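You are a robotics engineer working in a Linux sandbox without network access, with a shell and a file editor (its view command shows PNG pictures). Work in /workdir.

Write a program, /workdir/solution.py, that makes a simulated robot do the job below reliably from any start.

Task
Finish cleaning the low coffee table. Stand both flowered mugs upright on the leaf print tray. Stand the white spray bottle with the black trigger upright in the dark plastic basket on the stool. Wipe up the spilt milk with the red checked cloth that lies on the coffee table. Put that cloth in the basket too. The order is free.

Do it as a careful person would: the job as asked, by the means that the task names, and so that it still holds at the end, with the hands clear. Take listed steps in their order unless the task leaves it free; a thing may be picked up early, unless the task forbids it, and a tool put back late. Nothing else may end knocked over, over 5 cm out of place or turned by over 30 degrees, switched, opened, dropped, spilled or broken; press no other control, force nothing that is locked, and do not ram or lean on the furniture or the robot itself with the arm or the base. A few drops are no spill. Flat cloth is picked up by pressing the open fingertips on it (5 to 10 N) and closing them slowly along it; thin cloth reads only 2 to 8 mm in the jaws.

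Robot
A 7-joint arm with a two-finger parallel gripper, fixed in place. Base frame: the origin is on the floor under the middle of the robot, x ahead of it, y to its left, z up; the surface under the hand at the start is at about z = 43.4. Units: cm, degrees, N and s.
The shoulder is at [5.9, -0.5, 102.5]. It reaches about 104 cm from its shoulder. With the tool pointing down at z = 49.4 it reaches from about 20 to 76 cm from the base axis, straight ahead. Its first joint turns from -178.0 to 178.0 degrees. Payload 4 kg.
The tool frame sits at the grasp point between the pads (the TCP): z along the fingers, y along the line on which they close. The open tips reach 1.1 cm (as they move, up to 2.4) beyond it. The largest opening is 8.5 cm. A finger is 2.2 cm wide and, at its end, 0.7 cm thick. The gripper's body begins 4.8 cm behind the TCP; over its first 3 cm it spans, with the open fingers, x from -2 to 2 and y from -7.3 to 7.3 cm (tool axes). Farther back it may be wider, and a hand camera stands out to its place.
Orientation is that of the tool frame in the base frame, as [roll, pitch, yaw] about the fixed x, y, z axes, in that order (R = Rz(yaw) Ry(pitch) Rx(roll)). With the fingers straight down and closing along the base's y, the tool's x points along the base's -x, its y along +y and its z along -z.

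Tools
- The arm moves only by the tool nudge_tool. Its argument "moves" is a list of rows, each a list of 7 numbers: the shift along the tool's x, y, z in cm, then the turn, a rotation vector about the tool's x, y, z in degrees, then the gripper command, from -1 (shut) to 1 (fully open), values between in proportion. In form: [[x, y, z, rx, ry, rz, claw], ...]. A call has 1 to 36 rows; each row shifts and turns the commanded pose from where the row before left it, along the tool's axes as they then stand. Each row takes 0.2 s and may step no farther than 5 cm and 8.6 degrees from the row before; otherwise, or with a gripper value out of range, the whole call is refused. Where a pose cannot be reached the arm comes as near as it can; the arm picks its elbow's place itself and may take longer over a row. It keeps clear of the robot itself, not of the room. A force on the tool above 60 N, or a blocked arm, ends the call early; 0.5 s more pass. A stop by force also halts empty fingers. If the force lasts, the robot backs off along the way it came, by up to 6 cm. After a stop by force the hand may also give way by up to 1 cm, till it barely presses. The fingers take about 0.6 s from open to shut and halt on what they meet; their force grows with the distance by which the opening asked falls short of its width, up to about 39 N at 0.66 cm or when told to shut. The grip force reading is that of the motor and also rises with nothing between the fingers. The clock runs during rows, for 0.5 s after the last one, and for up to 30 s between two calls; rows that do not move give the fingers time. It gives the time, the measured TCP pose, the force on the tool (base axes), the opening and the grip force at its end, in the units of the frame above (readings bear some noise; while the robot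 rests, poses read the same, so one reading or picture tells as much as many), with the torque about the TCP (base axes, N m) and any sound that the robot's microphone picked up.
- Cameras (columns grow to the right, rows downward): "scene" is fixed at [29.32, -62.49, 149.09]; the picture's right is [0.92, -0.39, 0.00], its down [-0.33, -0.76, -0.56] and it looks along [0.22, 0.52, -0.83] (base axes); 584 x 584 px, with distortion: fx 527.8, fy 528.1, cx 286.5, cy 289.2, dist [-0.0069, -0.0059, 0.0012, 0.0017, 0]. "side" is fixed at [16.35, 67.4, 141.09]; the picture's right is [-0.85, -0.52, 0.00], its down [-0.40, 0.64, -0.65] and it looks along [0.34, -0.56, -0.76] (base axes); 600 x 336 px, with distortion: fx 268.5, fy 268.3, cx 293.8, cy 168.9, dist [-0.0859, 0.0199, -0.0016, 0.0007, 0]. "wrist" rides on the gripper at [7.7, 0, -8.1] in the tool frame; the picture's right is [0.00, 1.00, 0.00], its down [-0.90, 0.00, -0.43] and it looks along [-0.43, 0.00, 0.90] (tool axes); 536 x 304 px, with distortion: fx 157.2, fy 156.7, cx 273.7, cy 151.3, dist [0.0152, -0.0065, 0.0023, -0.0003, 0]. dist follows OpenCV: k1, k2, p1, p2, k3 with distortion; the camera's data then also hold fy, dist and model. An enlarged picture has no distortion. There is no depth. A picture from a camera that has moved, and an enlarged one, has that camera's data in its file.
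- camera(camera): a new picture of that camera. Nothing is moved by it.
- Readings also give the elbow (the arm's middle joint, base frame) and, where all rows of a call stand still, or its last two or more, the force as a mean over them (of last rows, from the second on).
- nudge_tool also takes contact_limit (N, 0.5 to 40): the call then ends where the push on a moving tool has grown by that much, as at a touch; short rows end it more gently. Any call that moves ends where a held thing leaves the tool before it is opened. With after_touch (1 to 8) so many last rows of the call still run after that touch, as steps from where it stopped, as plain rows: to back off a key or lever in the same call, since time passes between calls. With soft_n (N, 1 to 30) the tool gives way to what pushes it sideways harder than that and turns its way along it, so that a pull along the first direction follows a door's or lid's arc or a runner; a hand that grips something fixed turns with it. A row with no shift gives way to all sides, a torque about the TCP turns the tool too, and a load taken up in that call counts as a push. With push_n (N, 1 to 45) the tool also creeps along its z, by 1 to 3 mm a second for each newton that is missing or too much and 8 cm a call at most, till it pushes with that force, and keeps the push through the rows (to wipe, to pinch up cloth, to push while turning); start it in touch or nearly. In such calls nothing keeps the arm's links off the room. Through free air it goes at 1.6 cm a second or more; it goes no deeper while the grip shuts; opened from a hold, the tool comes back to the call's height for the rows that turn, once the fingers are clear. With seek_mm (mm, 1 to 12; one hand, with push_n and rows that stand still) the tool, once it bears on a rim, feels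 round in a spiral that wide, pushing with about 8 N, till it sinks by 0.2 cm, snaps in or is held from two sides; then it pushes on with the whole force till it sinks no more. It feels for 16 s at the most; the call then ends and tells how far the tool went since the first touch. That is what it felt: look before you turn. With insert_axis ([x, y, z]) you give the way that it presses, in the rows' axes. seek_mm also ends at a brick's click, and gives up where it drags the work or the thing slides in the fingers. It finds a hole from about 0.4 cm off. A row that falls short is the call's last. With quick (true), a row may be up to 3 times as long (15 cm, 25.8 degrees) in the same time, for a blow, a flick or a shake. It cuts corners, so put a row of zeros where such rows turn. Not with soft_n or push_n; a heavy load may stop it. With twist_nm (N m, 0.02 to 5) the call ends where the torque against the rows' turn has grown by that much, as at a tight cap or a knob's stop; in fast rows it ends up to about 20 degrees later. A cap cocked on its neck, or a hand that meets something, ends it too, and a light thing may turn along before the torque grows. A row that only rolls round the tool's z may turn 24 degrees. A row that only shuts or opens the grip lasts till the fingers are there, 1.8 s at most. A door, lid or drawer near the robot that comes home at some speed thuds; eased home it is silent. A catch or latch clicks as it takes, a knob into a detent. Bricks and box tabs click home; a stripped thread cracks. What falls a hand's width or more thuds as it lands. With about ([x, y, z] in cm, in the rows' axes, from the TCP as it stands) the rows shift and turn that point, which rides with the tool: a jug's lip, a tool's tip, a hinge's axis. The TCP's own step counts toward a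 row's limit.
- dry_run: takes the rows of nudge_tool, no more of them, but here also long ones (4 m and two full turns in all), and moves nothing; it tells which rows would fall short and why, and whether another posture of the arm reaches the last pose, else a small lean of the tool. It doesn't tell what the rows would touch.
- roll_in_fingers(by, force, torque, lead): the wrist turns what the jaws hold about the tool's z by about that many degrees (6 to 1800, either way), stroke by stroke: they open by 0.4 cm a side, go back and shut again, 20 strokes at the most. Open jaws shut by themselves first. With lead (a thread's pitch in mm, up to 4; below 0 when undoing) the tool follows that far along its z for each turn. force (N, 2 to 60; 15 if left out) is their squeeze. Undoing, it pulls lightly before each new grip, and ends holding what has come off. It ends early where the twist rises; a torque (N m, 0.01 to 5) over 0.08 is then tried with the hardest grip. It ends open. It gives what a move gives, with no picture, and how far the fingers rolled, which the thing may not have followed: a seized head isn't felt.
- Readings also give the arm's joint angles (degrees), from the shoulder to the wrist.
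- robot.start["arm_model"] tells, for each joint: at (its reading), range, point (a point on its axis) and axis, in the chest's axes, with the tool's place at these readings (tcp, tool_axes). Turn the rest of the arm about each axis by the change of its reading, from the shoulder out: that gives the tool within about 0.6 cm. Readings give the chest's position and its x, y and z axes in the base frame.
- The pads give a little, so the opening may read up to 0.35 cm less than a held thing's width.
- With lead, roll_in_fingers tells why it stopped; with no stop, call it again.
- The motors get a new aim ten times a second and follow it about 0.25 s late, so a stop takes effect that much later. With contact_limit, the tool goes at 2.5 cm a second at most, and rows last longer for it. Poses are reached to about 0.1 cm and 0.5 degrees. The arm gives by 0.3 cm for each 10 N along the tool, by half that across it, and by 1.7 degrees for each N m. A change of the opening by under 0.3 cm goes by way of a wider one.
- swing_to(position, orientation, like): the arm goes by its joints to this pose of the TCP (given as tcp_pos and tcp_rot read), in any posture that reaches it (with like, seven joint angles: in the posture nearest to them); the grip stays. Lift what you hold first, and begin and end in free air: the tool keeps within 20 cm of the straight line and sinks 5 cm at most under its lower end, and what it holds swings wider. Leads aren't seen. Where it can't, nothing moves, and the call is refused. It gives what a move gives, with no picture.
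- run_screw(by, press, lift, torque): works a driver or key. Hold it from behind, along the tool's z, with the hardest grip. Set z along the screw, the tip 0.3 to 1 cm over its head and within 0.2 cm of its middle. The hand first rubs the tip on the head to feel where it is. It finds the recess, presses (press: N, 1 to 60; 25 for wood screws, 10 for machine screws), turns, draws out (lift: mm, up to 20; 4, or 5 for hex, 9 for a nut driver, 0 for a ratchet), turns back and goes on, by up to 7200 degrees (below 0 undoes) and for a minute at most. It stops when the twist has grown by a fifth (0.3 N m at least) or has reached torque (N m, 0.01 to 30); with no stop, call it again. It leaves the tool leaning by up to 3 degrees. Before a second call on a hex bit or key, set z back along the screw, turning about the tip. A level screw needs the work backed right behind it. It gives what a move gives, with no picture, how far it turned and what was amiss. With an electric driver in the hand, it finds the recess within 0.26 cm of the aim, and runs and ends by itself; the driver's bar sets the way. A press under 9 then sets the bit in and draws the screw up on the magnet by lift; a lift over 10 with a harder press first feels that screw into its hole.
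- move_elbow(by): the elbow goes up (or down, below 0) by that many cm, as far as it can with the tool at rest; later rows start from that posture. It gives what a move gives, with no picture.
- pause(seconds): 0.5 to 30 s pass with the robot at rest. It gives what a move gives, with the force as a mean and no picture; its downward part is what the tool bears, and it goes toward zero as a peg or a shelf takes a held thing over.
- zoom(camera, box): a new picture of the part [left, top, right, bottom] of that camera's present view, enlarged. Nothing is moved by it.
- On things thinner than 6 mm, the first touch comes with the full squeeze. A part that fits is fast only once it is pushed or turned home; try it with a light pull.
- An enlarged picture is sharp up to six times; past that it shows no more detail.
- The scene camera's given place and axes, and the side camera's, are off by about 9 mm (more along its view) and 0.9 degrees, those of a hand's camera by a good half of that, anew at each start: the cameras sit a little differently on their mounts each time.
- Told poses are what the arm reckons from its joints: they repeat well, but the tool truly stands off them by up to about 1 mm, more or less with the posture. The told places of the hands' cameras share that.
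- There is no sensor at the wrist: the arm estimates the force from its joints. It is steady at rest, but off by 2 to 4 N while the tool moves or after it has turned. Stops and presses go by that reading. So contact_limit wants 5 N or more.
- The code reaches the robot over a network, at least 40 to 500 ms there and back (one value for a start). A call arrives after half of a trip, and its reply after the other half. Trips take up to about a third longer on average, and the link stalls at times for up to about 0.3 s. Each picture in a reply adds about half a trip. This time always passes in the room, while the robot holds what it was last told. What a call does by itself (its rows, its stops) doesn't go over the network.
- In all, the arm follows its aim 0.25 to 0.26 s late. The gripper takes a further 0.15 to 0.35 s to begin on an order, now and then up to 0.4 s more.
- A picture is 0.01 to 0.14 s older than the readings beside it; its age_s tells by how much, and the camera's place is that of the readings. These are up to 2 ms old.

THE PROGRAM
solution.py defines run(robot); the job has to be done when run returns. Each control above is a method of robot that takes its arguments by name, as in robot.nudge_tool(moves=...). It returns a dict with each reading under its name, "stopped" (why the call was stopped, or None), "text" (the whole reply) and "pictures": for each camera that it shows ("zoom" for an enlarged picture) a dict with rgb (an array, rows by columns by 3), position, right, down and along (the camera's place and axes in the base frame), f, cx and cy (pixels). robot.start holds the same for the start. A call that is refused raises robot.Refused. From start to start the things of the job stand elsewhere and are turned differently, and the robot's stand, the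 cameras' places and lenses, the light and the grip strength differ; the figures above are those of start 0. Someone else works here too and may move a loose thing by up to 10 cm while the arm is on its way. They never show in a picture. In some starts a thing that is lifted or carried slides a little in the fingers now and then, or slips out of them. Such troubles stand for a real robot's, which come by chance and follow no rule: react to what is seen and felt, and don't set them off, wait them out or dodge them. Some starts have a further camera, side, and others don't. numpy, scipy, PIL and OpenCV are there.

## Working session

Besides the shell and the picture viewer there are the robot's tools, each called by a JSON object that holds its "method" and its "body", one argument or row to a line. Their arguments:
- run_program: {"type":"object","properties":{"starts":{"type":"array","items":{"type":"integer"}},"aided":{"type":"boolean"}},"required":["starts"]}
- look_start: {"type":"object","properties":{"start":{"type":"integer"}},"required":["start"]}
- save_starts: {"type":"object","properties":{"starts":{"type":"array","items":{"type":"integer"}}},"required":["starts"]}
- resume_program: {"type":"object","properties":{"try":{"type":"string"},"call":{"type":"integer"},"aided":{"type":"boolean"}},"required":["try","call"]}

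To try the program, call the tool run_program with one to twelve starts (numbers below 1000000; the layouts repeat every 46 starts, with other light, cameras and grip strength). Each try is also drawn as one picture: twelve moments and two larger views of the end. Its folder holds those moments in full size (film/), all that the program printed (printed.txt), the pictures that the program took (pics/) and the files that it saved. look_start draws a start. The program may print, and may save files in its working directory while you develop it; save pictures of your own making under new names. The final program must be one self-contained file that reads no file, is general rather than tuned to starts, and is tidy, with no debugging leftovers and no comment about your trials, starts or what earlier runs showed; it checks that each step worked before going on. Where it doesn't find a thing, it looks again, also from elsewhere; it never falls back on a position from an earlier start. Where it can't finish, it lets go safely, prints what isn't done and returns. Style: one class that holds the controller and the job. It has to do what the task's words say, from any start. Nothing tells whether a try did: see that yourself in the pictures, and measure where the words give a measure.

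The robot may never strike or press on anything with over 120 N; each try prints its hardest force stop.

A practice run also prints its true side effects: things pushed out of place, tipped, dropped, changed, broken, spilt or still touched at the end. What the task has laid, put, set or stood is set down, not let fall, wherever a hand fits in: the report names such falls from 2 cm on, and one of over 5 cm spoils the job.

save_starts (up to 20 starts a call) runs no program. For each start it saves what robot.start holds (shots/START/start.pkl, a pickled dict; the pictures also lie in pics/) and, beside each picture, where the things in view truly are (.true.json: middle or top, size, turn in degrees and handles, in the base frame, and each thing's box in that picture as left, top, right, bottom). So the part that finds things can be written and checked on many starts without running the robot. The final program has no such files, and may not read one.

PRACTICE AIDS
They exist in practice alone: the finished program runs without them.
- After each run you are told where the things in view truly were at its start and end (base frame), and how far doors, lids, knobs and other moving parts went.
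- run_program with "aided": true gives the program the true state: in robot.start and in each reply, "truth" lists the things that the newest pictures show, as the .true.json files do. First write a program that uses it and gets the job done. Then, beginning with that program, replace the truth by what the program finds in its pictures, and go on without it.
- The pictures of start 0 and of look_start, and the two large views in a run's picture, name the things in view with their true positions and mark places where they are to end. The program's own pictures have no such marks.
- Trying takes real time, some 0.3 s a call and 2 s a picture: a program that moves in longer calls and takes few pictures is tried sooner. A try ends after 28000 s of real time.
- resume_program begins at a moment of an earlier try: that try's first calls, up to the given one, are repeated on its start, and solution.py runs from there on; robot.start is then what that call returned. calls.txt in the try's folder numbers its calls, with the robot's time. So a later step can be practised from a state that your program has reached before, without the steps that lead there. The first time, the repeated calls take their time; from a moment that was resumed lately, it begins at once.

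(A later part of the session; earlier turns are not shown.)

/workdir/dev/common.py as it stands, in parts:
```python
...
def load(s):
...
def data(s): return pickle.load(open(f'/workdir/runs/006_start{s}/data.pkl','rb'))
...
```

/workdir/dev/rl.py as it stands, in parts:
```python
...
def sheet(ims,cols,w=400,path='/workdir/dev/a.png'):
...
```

```bash
cd /workdir/dev; cat src/vision.py
```

```text
# ---------------------------------------------------------------- pictures

def view_of(picture, hand, opening):
    """A picture of the hand's camera, with the part that the fingers hide marked."""
    view = SimpleNamespace(
        eye=np.array(picture["position"], float),
        axes=np.stack([picture[name] for name in ("right", "down", "along")], 1),
        focal=np.array([picture["f"], picture.get("fy", picture["f"])]),
        middle=np.array([picture["cx"], picture["cy"]]),
        lens=picture.get("dist", np.zeros(5)),
        colours=cv2.GaussianBlur(np.float32(picture["rgb"]), (0, 0), 0.6),
        free=np.ones(picture["rgb"].shape[:2], np.float32))
    half, tip = opening / 2, 2.6 - 1.3 * (opening / FULL_OPENING) ** 2
    pad = [(1.3, half - 0.2, tip), (1.3, half + 1.0, tip), (1.3, half - 0.2, tip - 5), (1.3, half + 1.6, tip - 4)]
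    link = [(2.0, half, tip - 4.2), (2.0, half + 2.6, tip - 5.4), (2.0, 0.0, -7.0), (2.0, 6.5, -8.0)]
    for part in (pad, link):
        for side in (1, -1):
            corners = np.array([(front * x, side * y, z) for x, y, z in part for front in (1, -1)])
            hide(view, hand[:3] + corners @ axes(hand).T)
    return view


def project(view, points):
    local = (np.asarray(points) - view.eye) @ view.axes
    depth = np.maximum(local[..., 2], 0.05 * norm(local))
    x, y = local[..., 0] / depth, local[..., 1] / depth
    k1, k2, p1, p2, k3 = view.lens
    square = np.minimum(x * x + y * y, 4.0)
    scale = 1 + square * (k1 + square * (k2 + square * k3)) + 2 * (p1 * y + p2 * x)
    return np.stack([x * scale + p2 * square, y * scale + p1 * square], -1) * view.focal + view.middle


def hide(view, corners):
    """Mark what lies behind a convex body as unseen."""
    cv2.fillConvexPoly(view.free, cv2.convexHull(np.int32(project(view, corners).round())), 0.0)


def sample(view, points):
    """Colours at a two-dimensional array of points, and which of these are seen."""
    pixels = np.float32(project(view, points))
    colours = cv2.remap(view.colours, pixels, None, cv2.INTER_LINEAR, borderMode=cv2.BORDER_REPLICATE)
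    return colours, cv2.remap(view.free, pixels, None, cv2.INTER_LINEAR) > 0.99


def cells_round(centre, reach, step):
    ticks = step * np.arange(-int(reach / step), int(reach / step) + 1)
    return np.stack(np.meshgrid(centre[0] + ticks, centre[1] + ticks, indexing="ij"), -1)


def mean_of(views, cells, z, measure):
    """A measure of the colours on a level plane, averaged over views, the steepest counting most."""
    points = at_height(cells, z)
    total, weights = 0.0, 0.02
    for view in views:
        colours, seen = sample(view, points)
        weight = cv2.erode(np.uint8(seen), np.ones((5, 5))) * ((view.eye[2] - z) / norm(points - view.eye)) ** 4
        total, weights = total + np.atleast_3d(measure(colours)) * weight[..., None], weights + weight
    return np.float32(total / weights[..., None]).squeeze()


def darkest(views, cells, z):
    """The darkest colour that views show at each cell, which leaves out glare, and how many see it."""
    points = at_height(cells, z)
    colours, seen = map(np.array, zip(*(sample(view, points) for view in views)))
    seen &= np.array([norm(cells - view.eye[:2]) < 1.6 * (view.eye[2] - z) for view in views])
    choice = np.where(seen, colours[..., 2], np.inf).argmin(0)
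    return np.take_along_axis(colours, choice[None, ..., None], 0)[0], seen.sum(0)


def patches(mask):
    """The connected parts of a mask, the largest first."""
    labels, count = ndimage.label(mask)
    return sorted((labels == k + 1 for k in range(count)), key=np.sum, reverse=True)


# ---------------------------------------------------------------- colours

def warmth(colours):
    return np.log((colours[..., 0] + 6.0) / (colours[..., 2] + 6.0))


def redness(colours):
    """High for the cloth, wet or dry, and low for wood, whether or not it shines."""
    return np.log(colours + 8.0) @ np.float32([1.0, -1.55, 0.55])


def is_white(colours):
    return (colours[..., 2] > 85) & (warmth(colours) < 0.09)


def is_black(colours):
    return (colours.max(-1) < 60) & (abs(colours[..., 0] - colours[..., 2]) < 13)


def is_wood(colours):
    return (warmth(colours) > 0.45) & (colours[..., 0] > 24)


def is_cloth(colours):
    return (redness(colours) > 0.17) & (colours[..., 0] > 1.2 * colours[..., 1] + 5) & (warmth(colours) < 1.0)


def colour_gains(views):
    """Gains that bring the floor, the commonest pale thing in sight, to its proper colour."""
    colours = np.concatenate([view.colours[::3, ::3].reshape(-1, 3) for view in views])
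    level = np.percentile(colours[:, 1], 90)
    pale = colours[colours[:, 1] > 0.6 * level]
    return np.float32(FLOOR_COLOUR / np.median(pale / pale[:, 1:2], 0) / level)


# ---------------------------------------------------------------- finding things

def find_table(views):
    """The rectangle round the large stretches of wood."""
    cells = cells_round((45.0, 0.0), 100.0, 0.5)
    wood = mean_of(views, cells, TABLE_Z, lambda colours: is_wood(cv2.blur(colours, (3, 3)))) > 0.5
    wood = ndimage.binary_opening(wood, np.ones((5, 5)))
    parts = patches(ndimage.maximum_filter(wood, 21))
    if not parts or (wood & parts[0]).sum() < 6000:
        return None
    centre, size, yaw = cv2.minAreaRect(np.float32(cells[wood & parts[0]]))
    return SimpleNamespace(xy=np.array(centre), yaw=yaw, half=np.array(size) / 2)


def edge_directions(colours):
    """Directions in which a picture gets paler; short where it hardly does."""
    slope = np.stack(np.gradient(cv2.GaussianBlur(np.log(colours[..., 2] + 12), (0, 0), 1.0)), -1)
    return slope / (norm(slope)[..., None] + 0.08)


def box_scores(views, kind, z, cells, step, yaws):
    """How well the tray or the basket fits at each cell, and at which of these turns."""
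    shape = SHAPES[kind]
    field = mean_of(views, cells, z + shape.rise, edge_directions)
    points, normals = rounded_box(*shape.box, step / 2)
    half = int(norm(points).max() / step) + 1
    scores = []
    for yaw in yaws:
        kernel = np.zeros((2 * half + 1, 2 * half + 1, 2), np.float32)
        rows, columns = np.int32((turned(points, yaw) / step).round() + half).T
        np.add.at(kernel, (rows, columns), -shape.contrast * turned(normals, yaw) / len(points))
        scores.append(sum(cv2.filter2D(field[..., k], -1, kernel[..., k]) for k in (0, 1)))
    filling = mean_of(views, cells, z + shape.rise, is_white if shape.contrast > 0 else is_black)
    filling = ndimage.uniform_filter(filling, int(2 * shape.box[1] / step))
    return np.max(scores, 0) * np.minimum(filling / shape.filled, 1.0), yaws[np.argmax(scores, 0)]


def mug_scores(views, z, cells, step):
    """How well a thin bright ring of a mug's size fits round each cell."""
    def ring(colours):
        shade = cv2.GaussianBlur(colours[..., 1], (0, 0), 0.12 / step)
        total = 0.0
        for way in unit(np.arange(0, 360, 15)):
            inner, rim, outer = (np.roll(shade, -np.int32((way * (MUG_RADIUS + out) / step).round()), (0, 1))
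                                 for out in (-0.95, -0.2, 0.55))
            total = total + ((rim - np.maximum(inner, outer)) / 16).clip(-0.3, 1.0) / 24
        return ndimage.maximum_filter(total, 3) * 0.9 + total * 0.1
    return mean_of(views, cells, z + MUG_HEIGHT, ring)


def bottle_scores(views, z, cells, step):
    """How well a white body under a black head fits at each cell."""
    levels = [(2.0, is_white, 6.0), (9.0, is_white, 6.0), (16.5, is_black, 2.5), (19.5, is_black, 1.5)]
    shares = [ndimage.uniform_filter(mean_of(views, cells, z + rise, colour), int(size / step))
              for rise, colour, size in levels]
    return np.sqrt(np.prod(shares, 0).clip(0))


def candidates(views, kind, z, centre, reach, count=1, yaws=np.arange(0.0, 180.0, 3.0)):
    """The places round a centre at which a thing standing at height z fits best."""
    shape = SHAPES[kind]
    step, apart = (shape.step, 1.5 * shape.box[1]) if reach > 30 else (shape.step / 2, 0.6 * shape.box[1])
    cells = cells_round(centre, reach + shape.box[0] + 1, step)
    if kind in ("tray", "basket"):
        scores, yaws = box_scores(views, kind, z, cells, step, yaws)
    else:
        scores = (mug_scores if kind == "mug" else bottle_scores)(views, z, cells, step)
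        yaws = np.zeros_like(scores)
    scores, found = np.where(norm(cells - centre) <= reach, scores, -1.0), []
    for _ in range(count):
        at = np.unravel_index(scores.argmax(), scores.shape)
        found.append(SimpleNamespace(kind=kind, xy=cells[at], yaw=yaws[at], z=z, score=scores[at]))
        scores[norm(cells - cells[at]) < apart] = -1.0
    return found


def outline(thing, eye):
    """Points and outward normals of the edge that a thing shows to an eye above it."""
    shape = SHAPES[thing.kind]
    points, normals = (turned(part, thing.yaw) for part in rounded_box(*shape.box, 0.2 + shape.box[0] / 40))
    points = at_height(thing.xy + points - (thing.kind == "basket") * BASKET_LIP * normals, thing.z + shape.rise)
    if thing.kind == "bottle":
        foot = at_height(thing.xy + BOTTLE_RADIUS * normals, thing.z + 1.0)
        upper, lower = (((p - eye)[:, :2] * normals).sum(1) / (eye[2] - p[:, 2]) for p in (points, foot))
        points = np.where((lower > upper)[:, None], foot, points)
    return points, normals


def edges_near(view, thing, reach):
    """The outline in a view: points, normals, how far out the edge shows, and where it is clear."""
    points, normals = outline(thing, view.eye)
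    offsets = np.linspace(-reach, reach, 61)
    colours, seen = sample(view, points[:, None] + offsets[:, None] * at_height(normals, 0.0)[:, None])
    shade = np.sqrt(colours[..., 1])
    if thing.kind == "basket":  # only the first step from the black wall to the lip counts
        shade = np.minimum.accumulate(shade[:, ::-1], axis=1)[:, ::-1]
        shade = np.minimum(shade, shade[:, :1] + 1.3)
    fall = -SHAPES[thing.kind].contrast * ndimage.gaussian_filter1d(shade, 3.0, order=1)
    best = (fall * (1 - 0.5 * (offsets / reach) ** 2)).argmax(1)
    seen = seen.all(1)
    return points[seen], normals[seen], offsets[best][seen], fall.max(1)[seen] > 0.05


def fitted(thing, views, first_reaches=()):
    """The thing, moved onto the edges, with how much larger it looks and the share of its
    outline that is borne out: in all, and along the weaker of its two axes."""
    for reach in (*first_reaches, 0.9, 0.6, 0.5):
        points, normals, offsets, clear = map(np.concatenate, zip(*(edges_near(v, thing, reach) for v in views)))
        if clear.sum() < 12:
            return changed(thing, support=0.0, weaker_support=0.0, growth=0.0)
        lever = (turned(points[:, :2] - thing.xy, 90) * normals).sum(1)
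        slopes, shift = np.c_[normals, np.radians(lever), np.ones(len(lever))], np.zeros(4)
        for tolerance in reach * np.array([1.0, 0.5, 0.3, 0.2, 0.2]):
            weighted = slopes.T * clear / (1 + ((offsets - slopes @ shift) / tolerance) ** 2) ** 2
            shift = np.linalg.solve(weighted @ slopes + np.diag([0.05, 0.05, 0.01, 2.0]), weighted @ offsets)
        borne_out = clear & (abs(offsets - slopes @ shift) < 0.3 * reach)
        facing = turned(normals, -thing.yaw) ** 2
        thing = changed(thing, xy=thing.xy + shift[:2], yaw=thing.yaw + shift[2], growth=shift[3],
                        support=borne_out.mean(), weaker_support=(borne_out @ facing / (facing.sum(0) + 2)).min())
    return thing


def camera_shift(views, mug):
    """How far the camera sits off its told place, in its own axes, from views of one mug's
    rim from different sides; None if they don't agree."""
    rows, sides = [], []
    for view in views:
        rim = fitted(candidates([view], "mug", mug.z, mug.xy, 4.0)[0], [view])
        if rim.support < 0.6:
            return None
        sight = at_height(rim.xy, mug.z + MUG_HEIGHT) - view.eye
        rows.append(np.c_[np.eye(3)[:, :2], -view.axes])
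        sides.append(view.eye + sight * MUG_RADIUS / (MUG_RADIUS + rim.growth) - UP * (mug.z + MUG_HEIGHT))
    rows, sides = np.vstack(rows), np.concatenate(sides)
    solution = np.linalg.lstsq(rows, sides, rcond=None)[0]
    return solution[2:] if abs(rows @ solution - sides).max() < 0.35 else None


def handle_direction(views, mug):
    """The direction in which a cream-coloured bar stands out from the rim."""
    angles = np.arange(0.0, 360.0, 2.0)
    scores = 0.0
    for view in views:
        strips = []
        for across in (-1.15, 0.0, 1.15):
            bar = np.array([(out, across, rise) for out, rise in ((4.6, 7.4), (5.2, 7.5), (5.8, 7.4), (6.4, 7.0), (6.9, 6.2))])
            points = np.array([at_height(mug.xy + turned(bar[:, :2], a), mug.z + bar[:, 2]) for a in angles])
            colours, seen = sample(view, points)
            strips.append(colours @ [-1.2, 3.4, -1.2])
        scores = scores + ((strips[1] - np.maximum(strips[0], strips[2])).clip(-20, 60) * seen).mean(1)
    return angles[ndimage.gaussian_filter1d(scores, 2.0, mode="wrap").argmax()]


def nozzle_direction(views, bottle):
    """The direction in which the longer end of the bottle's dark head points."""
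    angles = np.arange(0.0, 360.0, 1.0)
    scores = 0.0
    for view in views:
        strips = []
        for across in (-1.5, -0.6, 0.6, 1.5):
            bar = np.array([(out, across) for out in np.arange(-3.0, 6.1, 0.3)])
            colours, seen = sample(view, at_height([bottle.xy + turned(bar, a) for a in angles], bottle.z + 20.6))
            red, green, blue = np.moveaxis(colours, -1, 0)
            strips.append(((110 - green) / 40).clip(0, 1) * ((16 - red + blue) / 12).clip(0, 1) * seen)
        scores = scores + (strips[1] + strips[2] - 0.7 * (strips[0] + strips[3])).mean(1)
    return angles[ndimage.gaussian_filter1d(scores, 3.0, mode="wrap").argmax()]


def sightings(views, known, reach):
    """The upright things like a known one that close views show near its place, the clearest first."""
    kind, found = known.kind, []
    least_score, least_support = (0.45, 0.66) if kind == "mug" else (0.1, 0.45)
    yaws = known.yaw + np.arange(-48.0, 49.0, 3.0)
    for thing in candidates(views, kind, known.z, known.xy, reach, 12 if kind == "bottle" else 4, yaws):
        if thing.score < least_score:
            break
        thing = fitted(thing, views, {"bottle": (2.0, 1.2), "basket": (1.5,)}.get(kind, ()))
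        if thing.support > least_support and abs(thing.growth) < (0.25 if kind in ("mug", "bottle") else 0.6):
            if kind in ("mug", "bottle"):
                thing.yaw = (handle_direction if kind == "mug" else nozzle_direction)(views, thing)
            found.append(thing)
    return sorted(found, key=lambda thing: -thing.support - (kind != "bottle") * 2 * thing.score)


def has_moved(thing, before):
    turn = abs(wrap(2 * (thing.yaw - before.yaw))) / 2 if thing.kind in ("tray", "basket") else 0.0
    return norm(thing.xy - before.xy) > (1.4 if thing.kind == "basket" else 0.7) or turn > 6


def cloth_cells(views, cells, z):
    """Which cells of a level plane show the checked cloth."""
    shares = mean_of(views, cells, z, lambda colours: is_cloth(cv2.GaussianBlur(colours, (0, 0), 1.2)))
    return ndimage.binary_opening(cv2.blur(shares, (5, 5)) > 0.45, np.ones((3, 3)))


def cloth_share(view, points):
    """The share of these points, as far as they are seen, at which a view shows the cloth."""
    colours, seen = sample(changed(view, colours=cv2.GaussianBlur(view.colours, (0, 0), 3.0)), points[None])
    return is_cloth(colours)[seen].sum() / max(seen.sum(), 1)


def find_cloth(views, centre, reach, z=TABLE_Z + 0.3, least_area=35.0):
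    """The cloth as it lies: its middle, the points it covers, and how far each is from its hem."""
    cells = cells_round(centre, reach, 0.4)
    parts = patches(cloth_cells(views, cells, z))
    if not parts or parts[0].sum() * 0.4 ** 2 < least_area:
        return None
    mask = ndimage.binary_fill_holes(parts[0])
    depth = 0.4 * ndimage.distance_transform_edt(mask)
    return SimpleNamespace(kind="cloth", xy=cells[mask].mean(0), yaw=0.0, points=cells[mask], depth=depth[mask])


def find_milk(views, centre, reach, table, things):
    """The points of the table that two or more views all show white, where none of the things stands."""
    step = 0.4 if reach > 30 else 0.15
    cells = cells_round(centre, reach, step)
    colours, count = darkest(views, cells, TABLE_Z + 0.1)
    mask = is_white(colours) & (count > 1) & (inset(cells, table, table.half) > 1.0)
    for thing in things:
        mask &= inset(cells, thing, SHAPES[thing.kind].box) < -2.0
    points = cells[ndimage.binary_opening(mask, np.ones((3, 3)))]
    return SimpleNamespace(kind="milk", points=points, area=len(points) * step ** 2)


def find_spill(views, table, things):
    """The place on the whole table with the most milk round it."""
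    milk = find_milk(views, table.xy, 65, table, things)
    if milk.area < 5:
        return None
    return changed(milk, xy=max(milk.points, key=lambda point: (norm(milk.points - point) < 4).sum()))
```

```bash
cd /workdir/dev; cat build.sh src/devlog.py src/devrun.py src/xb.py src/exp13.py; cat zz.py lg.py pv.py
```

```text
#!/bin/sh
# build.sh final | dev | expN
cd /workdir/dev/src
case $1 in
final) cat geom.py vision.py job.py > ../../solution.py;;
dev) cat geom.py vision.py job.py devlog.py devrun.py > ../../solution.py;;
*) cat geom.py vision.py job.py devlog.py devrun.py xb.py $1.py > ../../solution.py;;
esac
python3 -m py_compile ../../solution.py && wc -l ../../solution.py; rm -rf ../../__pycache__

import pickle, sys as _sys, time as _time
class Spy:
    def __init__(s, robot):
        s._r = robot; s.start = robot.start; s.Refused = robot.Refused
        s.f = open('log.txt', 'w'); s.D = []; s.last = robot.start; s.n = 0; s.seen = {}
        for c, p in robot.start.get('pictures', {}).items(): s.keep('start_' + c, p, robot.start, c)
    def keep(s, tag, p, o, cam):
        s.D.append(dict(n=s.n, tag=tag, cam=cam, pic=dict(p), reading={k: v for k, v in s.last.items() if k not in ('pictures', 'truth')}, truth=o.get('truth')))
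    def note(s, *a):
        print('   #', *a, file=s.f, flush=True)
    def __getattr__(s, name):
        def call(**kw):
            fr = _sys._getframe(1); st = []
            while fr and fr.f_code.co_name != 'run':
                st.append(fr.f_code.co_name); fr = fr.f_back
            tag = '/'.join(st[::-1])
            try: o = getattr(s._r, name)(**kw)
            except s.Refused as e:
                print('REFUSED', name, tag, e, file=s.f, flush=True); raise
            s.n += 1
            opt = {k: v for k, v in kw.items() if k not in ('moves', 'position', 'orientation', 'like')}
            if 'tcp_pos' in o and name != 'camera':
                s.last = o
                known = ('time', 'tcp_', 'force', 'moment', 'gripper_', 'joint', 'elbow', 'chest')
                extra = [l for l in o['text'].split('\n') if not l.startswith(known)]
                print(s.n, tag, len(kw.get('moves', [])), opt or '', 't', o['time'], o['tcp_pos'], o['tcp_rot'], 'F', o['force'], 'w', o['gripper_width'], o['gripper_force'], 'j', [round(j) for j in o['joint angles']], '|'.join(extra), file=s.f, flush=True)
            else:
                print(s.n, tag, name, opt, o['text'][:200] if name == 'dry_run' else '', file=s.f, flush=True)
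            for c, p in o.get('pictures', {}).items(): s.keep(tag, p, o, kw.get('camera', c))
            return o
        return call
    def close(s):
        pickle.dump(s.D, open('data.pkl', 'wb'))

class Dev(TableCleaner):
    """adds logging of the truth and outside pictures; behaviour is the same"""
    def __init__(s, robot):
        s.cams = robot.start.get('pictures', {}); s.T = {}
        super().__init__(robot)
    def peek(s, P, rad, cam='scene'):
        if cam not in s.cams: return
        c=s.cams[cam];d=np.array(P)-c['position'];z=d@c['along']
        u=np.array([c['f']*(d@c['right'])/z+c['cx'],c['f']*(d@c['down'])/z+c['cy']]);r=rad*c['f']/z;H,W=c['rgb'].shape[:2]
        try: s.robot.zoom(camera=cam,box=[int(max(0,u[0]-r)),int(max(0,u[1]-r)),int(min(W,u[0]+r)),int(min(H,u[1]+r))])
        except s.robot.Refused: pass
    def truth(s):
        out=[]
        for t in (s.robot.D[-1]['truth'] or []):
            k={'flowered mug':'mug','spray bottle':'bottle','leaf print tray':'tray','plastic basket':'basket','checked cloth':'cloth'}.get(t['name'])
            if not k: continue
            th=SimpleNamespace(kind=k,xy=np.array(t.get('centre',t.get('top')))[:2],yaw=t.get('yaw',0)+{'bottle':180,'basket':90}.get(k,0),z=t.get('foot_top_z',[43.4])[0],tilt=t.get('tilt',0))
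            if k=='mug': th.xy=th.xy-1.95*unit(th.yaw)
            out.append(th)
        return out
    def look(s,*a):
        v=s.lastview=super().look(*a)
        T=s.truth()
        if T: s.robot.note('truth',' '.join('%s(%.1f %.1f %.1f y%d t%d)'%(t.kind[:3],*t.xy,t.z,t.yaw,t.tilt) for t in T))
        return v
    def recognise(s,thing,view,*a):
        b=thing.xy.copy();ok=super().recognise(thing,view,*a)
        T=[t for t in s.truth() if t.kind==thing.kind];e=''
        if T:
            t=min(T,key=lambda t:norm(t.xy-thing.xy));k=1 if thing.kind in('mug','bottle') else 2
            e='ERR %.2f %.0f'%(norm(t.xy-thing.xy),wrap(k*(thing.yaw-t.yaw))/k)
        s.robot.note('SEE',thing.kind,ok,thing.xy.round(1),round(thing.yaw),'moved %.1f'%norm(thing.xy-b),'score %.2f sup %.2f g %.2f'%(thing.score,getattr(thing,'support',0),getattr(thing,'growth',0)),'held' if s.load else '',e)
        s.robot.D[-1].update(gains=s.gains,shift=s.camera_shift.copy(),thing=changed(thing),prior=b)
        return ok
    def best_of(s,options,way):
        h=super().best_of(options,way);c=[c for c,x in options if x is h][0]
        s.robot.note('best',round(c,1),'of',round(min(c for c,x in options),1),h.round(1));return h
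    def calibrate(s,m):
        ok=super().calibrate(m);s.robot.note('CAL',ok,s.camera_shift.round(2),s.gains.round(2));return ok
    def milk_left(s):
        m=super().milk_left();s.robot.note('MILK',round(m.area,2));s.robot.D[-1].update(gains=s.gains,shift=s.camera_shift.copy(),spill=s.spill,table=s.table,things=[changed(t) for t in s.standing()]);return m
    def touch_down(s,z):
        r=super().touch_down(z);s.robot.note('TOUCH',s.load.thing.kind if s.load else '',round(s.aim[2]-z,2));return r
    def glance(s,t):
        r=super().glance(t);v=s.lastview;f=fitted(t,[v])
        T=[x for x in s.truth() if x.kind==t.kind];e=''
        if T: e='ERR %.2f'%min(norm(x.xy-f.xy) for x in T)
        s.robot.note('GLANCE',t.kind,bool(r),'sup %.2f shift %.2f turn %.1f g %.2f'%(f.support,norm(f.xy-t.xy),f.yaw-t.yaw,f.growth),e)
        s.robot.D[-1].update(gains=s.gains,shift=s.camera_shift.copy(),thing=changed(t),prior=t.xy)
        return r
    def cloth_is_stowed(s):
        r=super().cloth_is_stowed();s.robot.note('STOWED',r);return r
    def steps(s):
        s.robot.note('TIE',s.tie,'mugs touch',[s.touches_cloth(m) for m in s.mugs]);return super().steps()
    def let_go(s):
        s.robot.note('TROUBLE',_sys.exc_info()[1]);super().let_go()
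    def release(s,*a):
        if s.load.thing.kind!='mug': s.peek(s.aim[:3]-[0,0,8],20)
        super().release(*a)
def run(robot):
    spy=Spy(robot)
    try: Dev(spy).work()
    finally: spy.close()

KEYS={(29.32, -62.49, 149.09): 0, (130.4, -64.01, 162.54): 46, (2.86, -78.28, 119.27): 92, (-4.71, -92.66, 145.93): 3, (8.72, -151.46, 139.02): 49, (52.18, -119.36, 124.01): 95, (100.53, -74.38, 120.72): 20, (20.37, 67.67, 140.57): 66, (7.06, -65.35, 127.52): 112, (135.76, 40.52, 120.2): 23, (38.68, -53.09, 146.42): 69, (19.97, 65.1, 145.37): 115, (10.94, 43.73, 137.11): 24, (63.66, -52.9, 138.63): 70, (41.49, -55.87, 133.06): 116}
class Base(Dev):
    def begin(s):
        s.no=KEYS.get(tuple(np.round(s.cams['scene']['position'],2).tolist()),138);s.var=s.no//46
        J=s.robot.start['truth'];s.robot.D[-1]['truth']=J;T=s.truth()
        cl=[t for t in J if t['name']=='checked cloth'][0];oc=np.array(cl['own_corners'])[:,:2];s.c0=np.array(cl['centre'][:2])
        u=oc[0]+oc[1]-oc[2]-oc[3];u/=norm(u);s.u=u;s.v=turned(u,90)
        s.mugs=sorted([t for t in T if t.kind=='mug'],key=lambda m:norm(m.xy-s.c0));s.m=s.mugs[0]
        s.bottle=next((t for t in T if t.kind=='bottle'),None)
        for t in s.standing(): t.z=TABLE_Z
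        s.swing_out()
    def swing(s,h,like):
        s.reading=s.robot.swing_to(position=h[:3].tolist(),like=like,orientation=Rotation.from_matrix(axes(h)).as_euler('xyz',degrees=True).tolist());s.aim=h
    def cl(s,cam='scene'):
        o=s.robot.camera(camera=cam);c=[t for t in o['truth'] if t['name']=='checked cloth'];return c[0] if c else None
    def views(s,P,r=12): s.peek(P,r);s.peek(P,r,'side')
def run(robot):
    spy=Spy(robot)
    try: Exp(spy).work()
    finally: spy.close()
def tableof(s):
    s.table=SimpleNamespace(xy=s.c0-1*s.u-44*s.v,yaw=bearing(s.v),half=np.array([60.,30.]))
    s.spill=SimpleNamespace(xy=s.c0+22*s.u-4*s.v)
    s.cloth=SimpleNamespace(kind='cloth',xy=s.c0)
    s.gains=colour_gains([s.look()])
import warnings;warnings.filterwarnings('ignore')
def run(robot):
    spy=Spy(robot)
    try: Exp(spy).work()
    except Exception as e:
        import traceback;traceback.print_exc(file=spy.f);print('EXC',repr(e)[:150],globals().get('O'))
    finally: spy.close()
O=[]
class Exp(Base):
    def at(s,M,r):
        h=pose([*from_polar(55+31*np.sin(np.radians(M)),s.a),s.wz-31*np.cos(np.radians(M))],s.a,M)
        return pose_of(h[:3],axes(h)@Rotation.from_euler('z',r,degrees=True).as_matrix())
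    def lean(s,M,r):
        n=int(np.hypot(M-s.M,r-s.r)/8)+1
        s.send(s.rows([s.at(*q) for q in np.linspace((s.M,s.r),(M,r),n+1)]));s.M,s.r=M,r
    def roll(s,js,step=20,**k):
        rows=[]
        for t in js:
            n=max(1,int(np.ceil(abs(t-s.r)/step)));rows+=[[0,0,0,0,0,float(t-s.r)/n,-1]]*n;s.r=t
        s.send(rows,**k)
    def work(s):
        s.begin();m=s.m;obs=s.obstacles(but=m);R=np.random.default_rng(1)
        hs=[pose([*m.xy,50.0],m.yaw-r,0) for r in(-55,-30,0,30,55,125,235,150,180,210)]
        h=min(hs,key=lambda h:(abs(twist(h))>142)*99+crowding(clearance(h,8.5,obs))+10*unit(h[3])@s.v)
        s.travel(raised(h,58));s.follow([h],6);s.grip(6.9,3);s.grip(0)
        s.follow([raised(h,84)],12);s.a=polar(h)[1];s.wz=[84,100,102,90][s.var];s.M=70;s.r=0
        s.follow([pose([*from_polar(60,s.a),84],s.a,30),s.at(70,0)],20)
        s.lean([115,135,100,120][s.var],0);cam=None
        for k in range(18):
            sg=np.array([1,-1]*8)*R.choice([1,-1])
            if s.var==0: s.roll([*(sg[:3]*R.uniform(30,165,3)),0])
            if s.var==1: s.roll([*(sg[:4]*R.uniform(30,125,4)),0])
            if s.var==2:
                s.roll([sg[0]*R.uniform(30,165)]);s.lean(R.uniform(70,100),s.r);s.roll([sg[1]*R.uniform(0,165)]);s.lean(R.uniform(125,138),s.r);s.roll([0])
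            if s.var==3: s.roll([*(sg[:5]*R.uniform(60,165,5)),0],25.5,quick=True)
            c=cam and s.cl(cam)
            for cc in('scene','side','wrist'):
                if not c: c=s.cl(cc);cam=cc
            z=s.reading['tcp_pos'][2];t=np.radians(s.M-90)
            if not c or c['top_z']<z-20: print(s.no,'FREE' if c else 'GONE',s.reading['time'],*O);s.look();return
            O.append(round(6.6-(c['top_z']-z+3.4*np.cos(t))/np.sin(t),1))
        s.roll([100]);s.views(np.array(s.reading['tcp_pos']));s.roll([-100]);s.views(np.array(s.reading['tcp_pos']))
        print(s.no,round(wrap(h[3]-bearing(s.v))),s.reading['gripper_width'],*O)
# zz.py RUN starts cam sel w cols [crop]
import sys
exec(open('rl.py').read())
r=int(sys.argv[1]);ims=[]
for s in map(int,sys.argv[2].split(',')):
    d=pickle.load(open(f'/workdir/runs/{r:03d}_start{s}/data.pkl','rb'))
    for cam in sys.argv[3].split(','):
        L=[x for x in d if x['cam']==cam and x['n'] and (cam=='wrist' or 'peek' in x['tag'])]
        for k in eval(sys.argv[4]):
            if not -len(L)<=k<len(L): ims.append(np.zeros((50,100,3)));continue
            im=L[k]['pic']['rgb']
            if len(sys.argv)>7 and cam=='wrist': im=eval('im['+sys.argv[7]+']')
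            w=int(sys.argv[5]);im=np.uint8(255*(im/255.)**.7);k_=w/max(im.shape[:2]);im=cv2.resize(im,None,fx=k_,fy=k_,interpolation=cv2.INTER_AREA if k_<1 else cv2.INTER_CUBIC)
            im=np.pad(im,((0,0),(0,w-im.shape[1]),(0,0)));cv2.putText(im,f"{s}:{L[k]['n']}",(3,14),0,.5,(255,255,0),1);ims.append(im)
sheet(ims,int(sys.argv[6]),int(sys.argv[5]))
import sys,re
# lg.py RUN START lo hi [width] [t]
r,s,lo,hi=sys.argv[1:5];w=int(sys.argv[5]) if len(sys.argv)>5 else 200
n=0;last=''
for l in open(f'/workdir/runs/{int(r):03d}_start{s}/log.txt'):
    m=re.match(r'(\d+) ',l)
    if m:n=int(m[1])
    if int(lo)<=n<=int(hi):
        if 'every row is in reach' in l or 'sweep' in l: continue
        if '# truth' in l:
            if len(sys.argv)<7 or l==last: continue
            last=l
        if re.search(r'look (zoom|camera)',l): print(n,'look');continue
        l=re.sub(r'work/|attempt/|/follow/send|/look(?=/look)|/go\b|<genexpr>/|/send','',l.rstrip())
        l=l.replace(', ',' ')
        l=re.sub(r'(\d\.\d)\d',r'\1',l) if m else l
        print(l[:w])
# pv.py RUN "start:n,start:n,..." [w cols]  -> a.png of pictures by call number
import sys,pickle,cv2,numpy as np
sys.path.insert(0,'/workdir/dev')
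r=int(sys.argv[1]);w=int(sys.argv[3]) if len(sys.argv)>3 else 400;cols=int(sys.argv[4]) if len(sys.argv)>4 else 3
ims=[];C={}
for it in sys.argv[2].split(','):
    s,n=map(int,it.split(':'))
    if s not in C: C={s:pickle.load(open(f'/workdir/runs/{r:03d}_start{s}/data.pkl','rb'))}
    d=[d for d in C[s] if d['n']==n][0];im=d['pic']['rgb']
    im=(255*(im/255.)**0.75).astype(np.uint8)
    k=min(w/im.shape[1],w*0.8/im.shape[0]);im=cv2.resize(im,None,fx=k,fy=k,interpolation=cv2.INTER_AREA if k<1 else cv2.INTER_CUBIC)
    o=np.zeros((int(w*0.8)+1,w+1,3),np.uint8);o[:im.shape[0],:im.shape[1]]=im
    cv2.putText(o,it,(3,14),0,0.5,(255,255,0),1);ims.append(o)
h=max(np.nonzero(i.any((1,2)))[0].max() for i in ims)+2;ims=[i[:h] for i in ims]
while len(ims)%cols: ims.append(ims[0]*0)
cv2.imwrite('/workdir/dev/a.png',np.vstack([np.hstack(ims[i:i+cols]) for i in range(0,len(ims),cols)])[...,::-1])
```

```bash
cd /workdir/dev; cat rl.py; ls ../runs | tail -14; python3 zz.py 24 20,24 scene,side "[-2,-1]" 330 4
```

```text
# run-data helpers (Spy format)
import pickle,glob,re,sys
exec(open('/workdir/dev/src/geom.py').read()+open('/workdir/dev/src/vision.py').read())
def starts(r): return sorted(int(p.split('start')[-1]) for p in glob.glob(f'/workdir/runs/{r:03d}_start*'))
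def D(r,s):
    d=pickle.load(open(f'/workdir/runs/{r:03d}_start{s}/data.pkl','rb'))
    g=[x for x in d if 'gains' in x]
    for x in d:
        if g: x.setdefault('gains',g[-1]['gains']);x.setdefault('shift',g[-1]['shift'])
    return d
def hand(d): return pose_of(d['reading']['tcp_pos'],Rotation.from_euler('xyz',d['reading']['tcp_rot'],degrees=True).as_matrix())
def V(d):
    v=view_of(d['pic'],hand(d),d['reading']['gripper_width']);v.colours*=d['gains'];v.eye+=v.axes@d['shift'];return v
def T(d):
    out=[]
    for t in (d['truth'] or []):
        k={'flowered mug':'mug','spray bottle':'bottle','leaf print tray':'tray','plastic basket':'basket','checked cloth':'cloth'}.get(t['name'])
        if not k: continue
        th=SimpleNamespace(kind=k,xy=np.array(t.get('centre',t.get('top')))[:2],yaw=t.get('yaw',0)+{'bottle':180,'basket':90}.get(k,0),z=t.get('foot_top_z',[43.4])[0],tilt=t.get('tilt',0))
        if k=='mug': th.xy=th.xy-1.95*unit(th.yaw)
        if k=='basket': th.z=BASKET_FLOOR_Z
        if k=='tray': th.z=TABLE_Z
        out.append(th)
    return out
def sheet(ims,cols,w=400,path='/workdir/dev/a.png'):
    out=[]
    for im in ims:
        im=np.atleast_3d(im);im=np.uint8(np.clip(im*(255 if im.dtype==bool else 1),0,255));im=np.repeat(im,3//im.shape[2],2)
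        k=w/im.shape[1];out.append(cv2.resize(im,(w,int(im.shape[0]*k)),interpolation=cv2.INTER_AREA))
    h=max(i.shape[0] for i in out);out=[np.pad(i,((0,h-i.shape[0]+2),(0,2),(0,0)),constant_values=60) for i in out]
    while len(out)%cols: out.append(out[0]*0)
    cv2.imwrite(path,np.vstack([np.hstack(out[i:i+cols]) for i in range(0,len(out),cols)])[...,::-1])
023_start66
023_start70
023_start95
024_start112
024_start116
024_start141
024_start158
024_start20
024_start24
024_start3
024_start49
024_start66
024_start70
024_start95
```

View /workdir/dev/a.png

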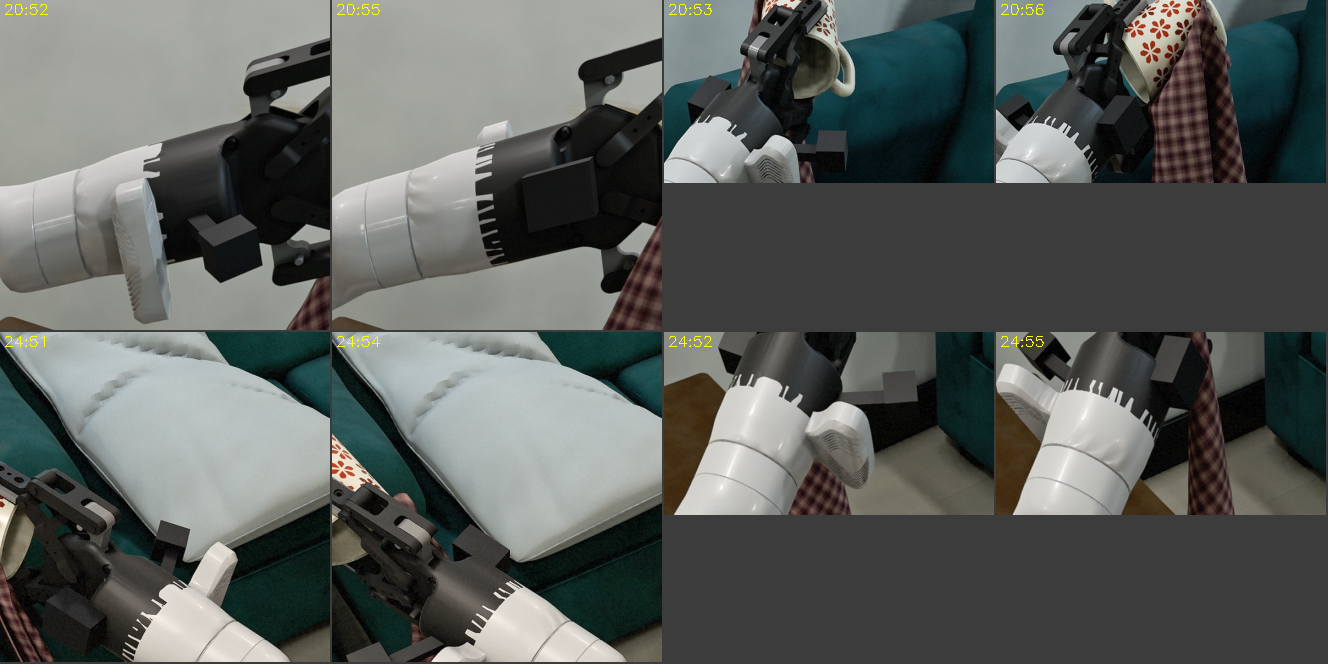

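```bash
cd /workdir/runs; for s in 3 49 95 141 20 66 112 158 24 70 116; do head -c 300 024_start$s/printed.txt; done; ls 024_start20 024_start20/film; cd ../dev; python3 - <<'E'
exec(open('rl.py').read())
d=pickle.load(open('/workdir/runs/024_start20/data.pkl','rb'))
for x in d[-8:]:
    print(x['n'],x['cam'],x['tag'],x['reading']['tcp_pos'],[ {k:v for k,v in t.items() if k in('name','centre','top_z','own_corners','size')} for t in x['truth'] if 'cloth' in t['name']])
ims=[x['pic']['rgb'] for x in d if x['n'] in (53,56)]
sheet([np.uint8(255*(i/255.)**.7) for i in ims],2,600)
E
```

```text
3 FREE 38.9
49 FREE 41.9
95 FREE 102.6 2.9 2.5 3.0 4.0
138 150 7.3 5.7 6.7 7.1 7.0 6.5 6.2 3.2 2.1 2.0 2.2 1.8 2.6 4.5 5.1 6.2 6.1 6.7 6.8
20 178 7.33 3.6 6.5 6.9 7.6 7.2 7.2 7.5 7.4 7.2 6.5 7.3 7.1 7.6 7.3 7.4 7.2 7.1 7.3
66 178 7.29 1.2 1.3 1.4 1.6 1.8 1.8 1.9 1.8 2.0 2.2 2.2 2.3 2.2 2.5 2.5 2.5 2.5 2.7
112 178 7.28 -8.9 -2.4 -2.1 -2.6 -2.6 -2.7 -3.2 -2.0 -2.4 -2.0 -2.0 -1.8 -1.9 -2.2 -2.3 -2.3 -1.3 -1.2
138 178 7.19 -1.2 0.6 2.1 1.9 0.5 0.6 0.6 -0.5 -0.5 -0.3 -0.6 -0.9 -0.7 -0.8 -0.8 -0.7 -0.7 -0.9
24 167 7.33 5.7 6.2 6.8 7.0 7.1 7.3 7.5 7.4 7.4 7.6 7.7 7.5 7.8 8.0 8.0 8.2 8.3 8.3
70 167 7.28 3.6 3.8 3.7 3.7 3.8 3.9 4.0 3.9 4.1 4.1 4.1 4.1 4.2 4.3 4.1 4.3 4.3 4.3
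116 FREE 64.9 -0.8 7.6
024_start20:
calls.txt
data.pkl
film
film.png
log.txt
pics
printed.txt
solution.py

024_start20/film:
00_0s.png
01_29s.png
02_49s.png
03_66s.png
04_73s.png
05_93s.png
06_110s.png
07_127s.png
08_136s.png
09_152s.png
10_168s.png
11_193s.png
43 scene work/cl [86.98, 18.9, 97.11] [{'name': 'checked cloth', 'centre': [91.6, 16.5, 77.4], 'top_z': 93.7, 'own_corners': [[92.1, 23.8, 93.4], [88.7, 20.0, 68.1], [90.9, 13.9, 61.6], [92.4, 21.2, 75.1]]}]
45 scene work/cl [86.85, 18.92, 97.15] [{'name': 'checked cloth', 'centre': [92.1, 18.0, 77.5], 'top_z': 93.8, 'own_corners': [[91.7, 24.0, 93.4], [87.7, 20.2, 68.2], [92.6, 16.6, 61.5], [89.1, 21.0, 75.7]]}]
48 scene work/cl [86.93, 18.97, 97.18] [{'name': 'checked cloth', 'centre': [91.5, 17.2, 77.5], 'top_z': 93.9, 'own_corners': [[92.2, 23.9, 93.6], [91.3, 21.1, 68.4], [89.5, 15.1, 61.7], [91.0, 21.6, 75.4]]}]
50 scene work/cl [86.9, 18.9, 97.18] [{'name': 'checked cloth', 'centre': [92.0, 18.1, 77.4], 'top_z': 93.8, 'own_corners': [[91.7, 23.9, 93.5], [87.3, 21.0, 68.3], [92.6, 17.3, 61.4], [90.4, 23.0, 75.8]]}]
52 scene work/views/peek [86.93, 18.9, 97.17] [{'name': 'checked cloth', 'centre': [86.6, 24.6, 82.9], 'top_z': 102.2, 'own_corners': [[88.1, 24.6, 102.2], [90.8, 26.2, 76.9], [84.1, 19.6, 66.4], [85.0, 28.8, 78.6]]}]
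53 side work/views/peek [86.93, 18.9, 97.17] [{'name': 'checked cloth', 'centre': [87.0, 25.2, 82.9], 'top_z': 102.1, 'own_corners': [[88.1, 24.7, 102.1], [89.9, 26.9, 76.9], [86.8, 21.4, 66.1], [83.9, 28.5, 78.9]]}]
55 scene work/views/peek [86.94, 18.85, 97.15] [{'name': 'checked cloth', 'centre': [88.2, 12.4, 86.7], 'top_z': 101.9, 'own_corners': [[92.4, 14.2, 96.0], [83.8, 11.9, 77.3], [90.2, 11.3, 71.1], [83.9, 13.9, 84.6]]}]
56 side work/views/peek [86.94, 18.85, 97.15] [{'name': 'checked cloth', 'centre': [88.0, 12.4, 86.7], 'top_z': 101.9, 'own_corners': [[92.4, 14.2, 96.0], [83.4, 12.2, 77.4], [89.5, 11.3, 71.0], [83.8, 14.0, 84.6]]}]
```

View /workdir/dev/a.png

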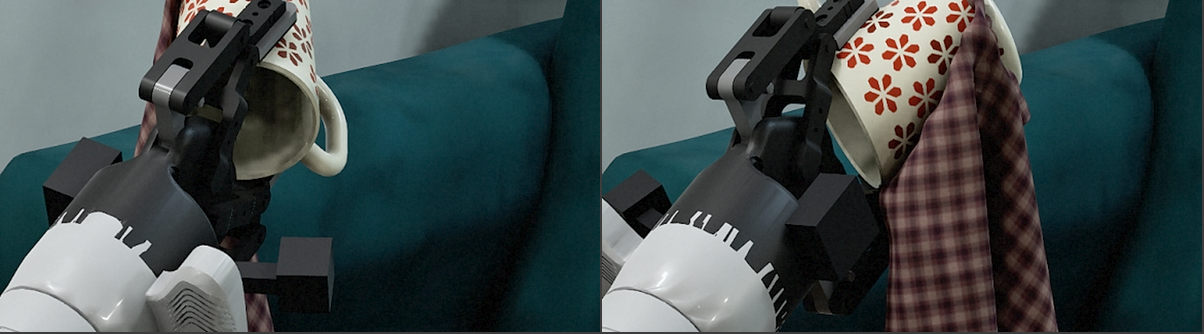

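```bash
cd /workdir; cat dev/src/exp11.py; for d in runs/022_*; do echo $d; head -c 500 $d/printed.txt; done; cat dev/src/exp9.py; for d in runs/016_*; do echo $d; head -c 700 $d/printed.txt; done
```

```text
class Exp(Base):
    def roll_to(s,js,step=20):
        j=s.reading['joint angles'][6];rows=[]
        for t in js:
            n=max(1,int(np.ceil(abs(t-j)/step)));rows+=[[0,0,0,0,0,float(j-t)/n,-1]]*n;j=t
        s.send(rows)
    def work(s):
        s.begin();m=s.m;obs=s.obstacles(but=m);L=[0,60,45][s.var];O=[]
        hs=[pose([*m.xy,49.1],m.yaw-r,L) for r in(-50,-30,0,30,50,130,230)+((150,180,210) if L<50 else ())]
        h=min(hs,key=lambda h:(abs(twist(h))>142)*99+crowding(clearance(h,8.5,obs))+(-10 if L else 10)*unit(h[3])@s.v)
        s.travel(raised(h,58));s.follow([h],6);s.grip(6.9,3);s.grip(0)
        s.follow([raised(h,84)],12);a=polar(h)[1]
        for M in ([90,115,135,155] if L==0 else [90,180-L,180-L]):
            wz=78 if M<140 else 102
            s.swing(pose([*from_polar(56+31*np.sin(np.radians(M)),a),wz-31*np.cos(np.radians(M))],a,M),[a,80,0,65,0,30-M,0])
            for js in ([[170,-170,0],[170,-170,0]] if L==0 else [[172,120,172,120,172],[-172,-120,-172,-120,-172]]):
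                s.roll_to(js);c=s.cl();s.views(s.aim[:3]-[0,0,3]);s.look()
                O.append((M,round(c['top_z']-s.aim[2],1) if c else None))
                if c and c['top_z']<s.aim[2]-20: print(s.no,'FREE',O);return
            s.roll_to([0])
        print(s.no,round(wrap(h[3]-bearing(s.v))),s.reading['gripper_width'],O)
runs/022_start0
solution.py:1307: UserWarning: Gimbal lock detected. Setting third angle to zero since it is not possible to uniquely determine all angles.
  try: Exp(spy).work()
Traceback (most recent call last):
  File "solution.py", line 1307, in run
    try: Exp(spy).work()
solution.py:1307: UserWarning: Gimbal lock detected. Setting third angle to zero since it is not possible to uniquely determine all angles.
  try: Exp(spy).work()
Traceback (most recent call last):
  File "solution.py", line 1307, in run
    try: Exp(spy).work()
solution.py:1307: UserWarning: Gimbal lock detected. Setting third angle to zero since it is not possible to uniquely determine all angles.
  try: Exp(spy).work()
Traceback (most recent call last):
  File "solution.py", line 1307, in run
    try: Exp(spy).work()
solution.py:1307: UserWarning: Gimbal lock detected. Setting third angle to zero since it is not possible to uniquely determine all angles.
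  try: Exp(spy).work()
Traceback (most recent call last):
  File "solution.py", line 1307, in run
    try: Exp(spy).work()
solution.py:1307: UserWarning: Gimbal lock detected. Setting third angle to zero since it is not possible to uniquely determine all angles.
  try: Exp(spy).work()
3 FREE [(90, np.float64(-1.7)), (90, np.float64(-1.5)), (115, np.float64(-86.7))]
runs/022_start46
solution.py:1307: UserWarning: Gimbal lock detected. Setting third angle to zero since it is not possible to uniquely determine all angles.
  try: Exp(spy).work()
46 11 7.07 [(90, np.float64(2.4)), (90, np.float64(1.4)), (120, np.float64(5.1)), (120, np.float64(5.0)), (120, np.float64(5.2)), (120, np.float64(4.9))]
runs/022_start49
solution.py:1307: UserWarning: Gimbal lock detected. Setting third angle to zero since it is not possible to uniquely determine all angles.
  try: Exp(spy).work()
49 -35 7.28 [(90, np.float64(5.3)), (90, np.float64(5.8)), (120, np.float64(7.1)), (120, np.float64(9.5)), (120, np.float64(7.3)), (120, np.float64(9.2))]
runs/022_start66
solution.py:1307: UserWarning: Gimbal lock detected. Setting third angle to zero since it is not possible to uniquely determine all angles.
  try: Exp(spy).work()
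66 -7 7.19 [(90, np.float64(1.8)), (90, np.float64(2.2)), (120, np.float64(4.6)), (120, np.float64(6.9)), (120, np.float64(3.9)), (120, np.float64(8.1))]
runs/022_start69
solution.py:1307: UserWarning: Gimbal lock detected. Setting third angle to zero since it is not possible to uniquely determine all angles.
  try: Exp(spy).work()
69 23 7.13 [(90, np.float64(0.6)), (90, np.float64(1.1)), (120, np.float64(4.1)), (120, np.float64(4.7)), (120, np.float64(7.2)), (120, np.float64(5.2))]
runs/022_start70
solution.py:1307: UserWarning: Gimbal lock detected. Setting third angle to zero since it is not possible to uniquely determine all angles.
  try: Exp(spy).work()
70 62 7.21 [(90, np.float64(2.0)), (90, np.float64(-2.0)), (120, np.float64(6.3)), (120, np.float64(-0.6)), (120, np.float64(5.7)), (120, np.float64(-0.7))]
class Exp(Base):
    def work(s):
        s.begin();s.pick=lambda:min(s.T['mug'],key=lambda m:norm(m.xy-s.c0));th=s.pick();d=s.v;A=s.st();O=[];R=3.65;L=12;Z=11
        def log():
            x=s.st();O.append((x-A)[[0,1,3]].round(1).tolist());s.robot.zoom(camera='wrist',box=[214,90,334,200])
        if unit(th.yaw)@d>.7: d=unit(th.yaw);R=6.8;L=10;Z=6
        hd=bearing(-d)
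        def tip(a,z,lean=0,ext=2.3):
            h=pose([*(th.xy+a*d),43.4+z],hd,lean);h[:3]-=ext*axes(h)[:,2];return h
        s.claw=0.4;s.travel(tip(R+L+1,11),72);s.follow([tip(R+L+1,3)],8);s.follow([tip(R+L+1,-.6)],2,contact_limit=7)
        w=s.grip(0,10,push_n=8);s.aim=s.measured()
        a=R+np.sqrt((L+1)**2-(Z-1.5)**2)
        s.follow([tip(R+L,4),tip(a,Z)],4);log()
        for k in range(8):
            g=tip(a+1.6*(k+1),Z+(.4*k if R<5 else 0));s.follow([g],.12);s.aim=g;log()
        s.views(np.r_[s.pick().xy,49],12)
        print(w,d.round(1),O)
runs/016_start0
0.72 [ 0.1 -1. ] [[0.0, 0.0, 0.0], [0.0, -1.5, 0.0], [0.1, -2.8, 0.0], [0.3, -4.2, 0.0], [0.3, -5.5, 0.0], [0.3, -7.0, 0.0], [0.3, -8.3, 0.0], [0.5, -9.6, 0.0], [0.5, -10.9, 0.0]]
runs/016_start20
0.22 [-0. -1.] [[0.0, -1.1, 0.0], [0.0, -2.4, 5.0], [0.0, -3.7, 12.0], [0.4, -3.4, 37.0], [0.1, -5.3, 39.0], [-0.4, -7.3, 44.0], [-0.7, -9.2, 49.0], [-1.6, -11.4, 71.0], [-2.1, -15.0, 86.0]]
runs/016_start24
0.23 [-0. -1.] [[-0.1, -1.3, 0.0], [-0.1, -2.3, 0.0], [-0.1, -2.3, 0.0], [-0.1, -2.3, 0.0], [-0.2, -2.6, 3.0], [-1.6, -5.5, 42.0], [-1.7, -6.4, 34.0], [-1.6, -8.4, 31.0], [-1.5, -10.3, 29.0]]
runs/016_start3
0.22 [-0.7 -0.7] [[-0.4, -0.3, 0.0], [-2.5, -1.7, 0.0], [-3.2, -2.6, 8.0], [-2.9, -3.3, 24.0], [-2.9, -4.6, 46.0], [-4.0, -5.3, 34.0], [-5.2, -6.3, 29.0], [-5.2, -6.4, 29.0], [-5.2, -6.4, 29.0]]
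```

```bash
cd /workdir/dev; python3 zz.py 22 20,24,3 wrist "range(6)" 260 6 "70:250,184:364"
```

```text
(no output)
```

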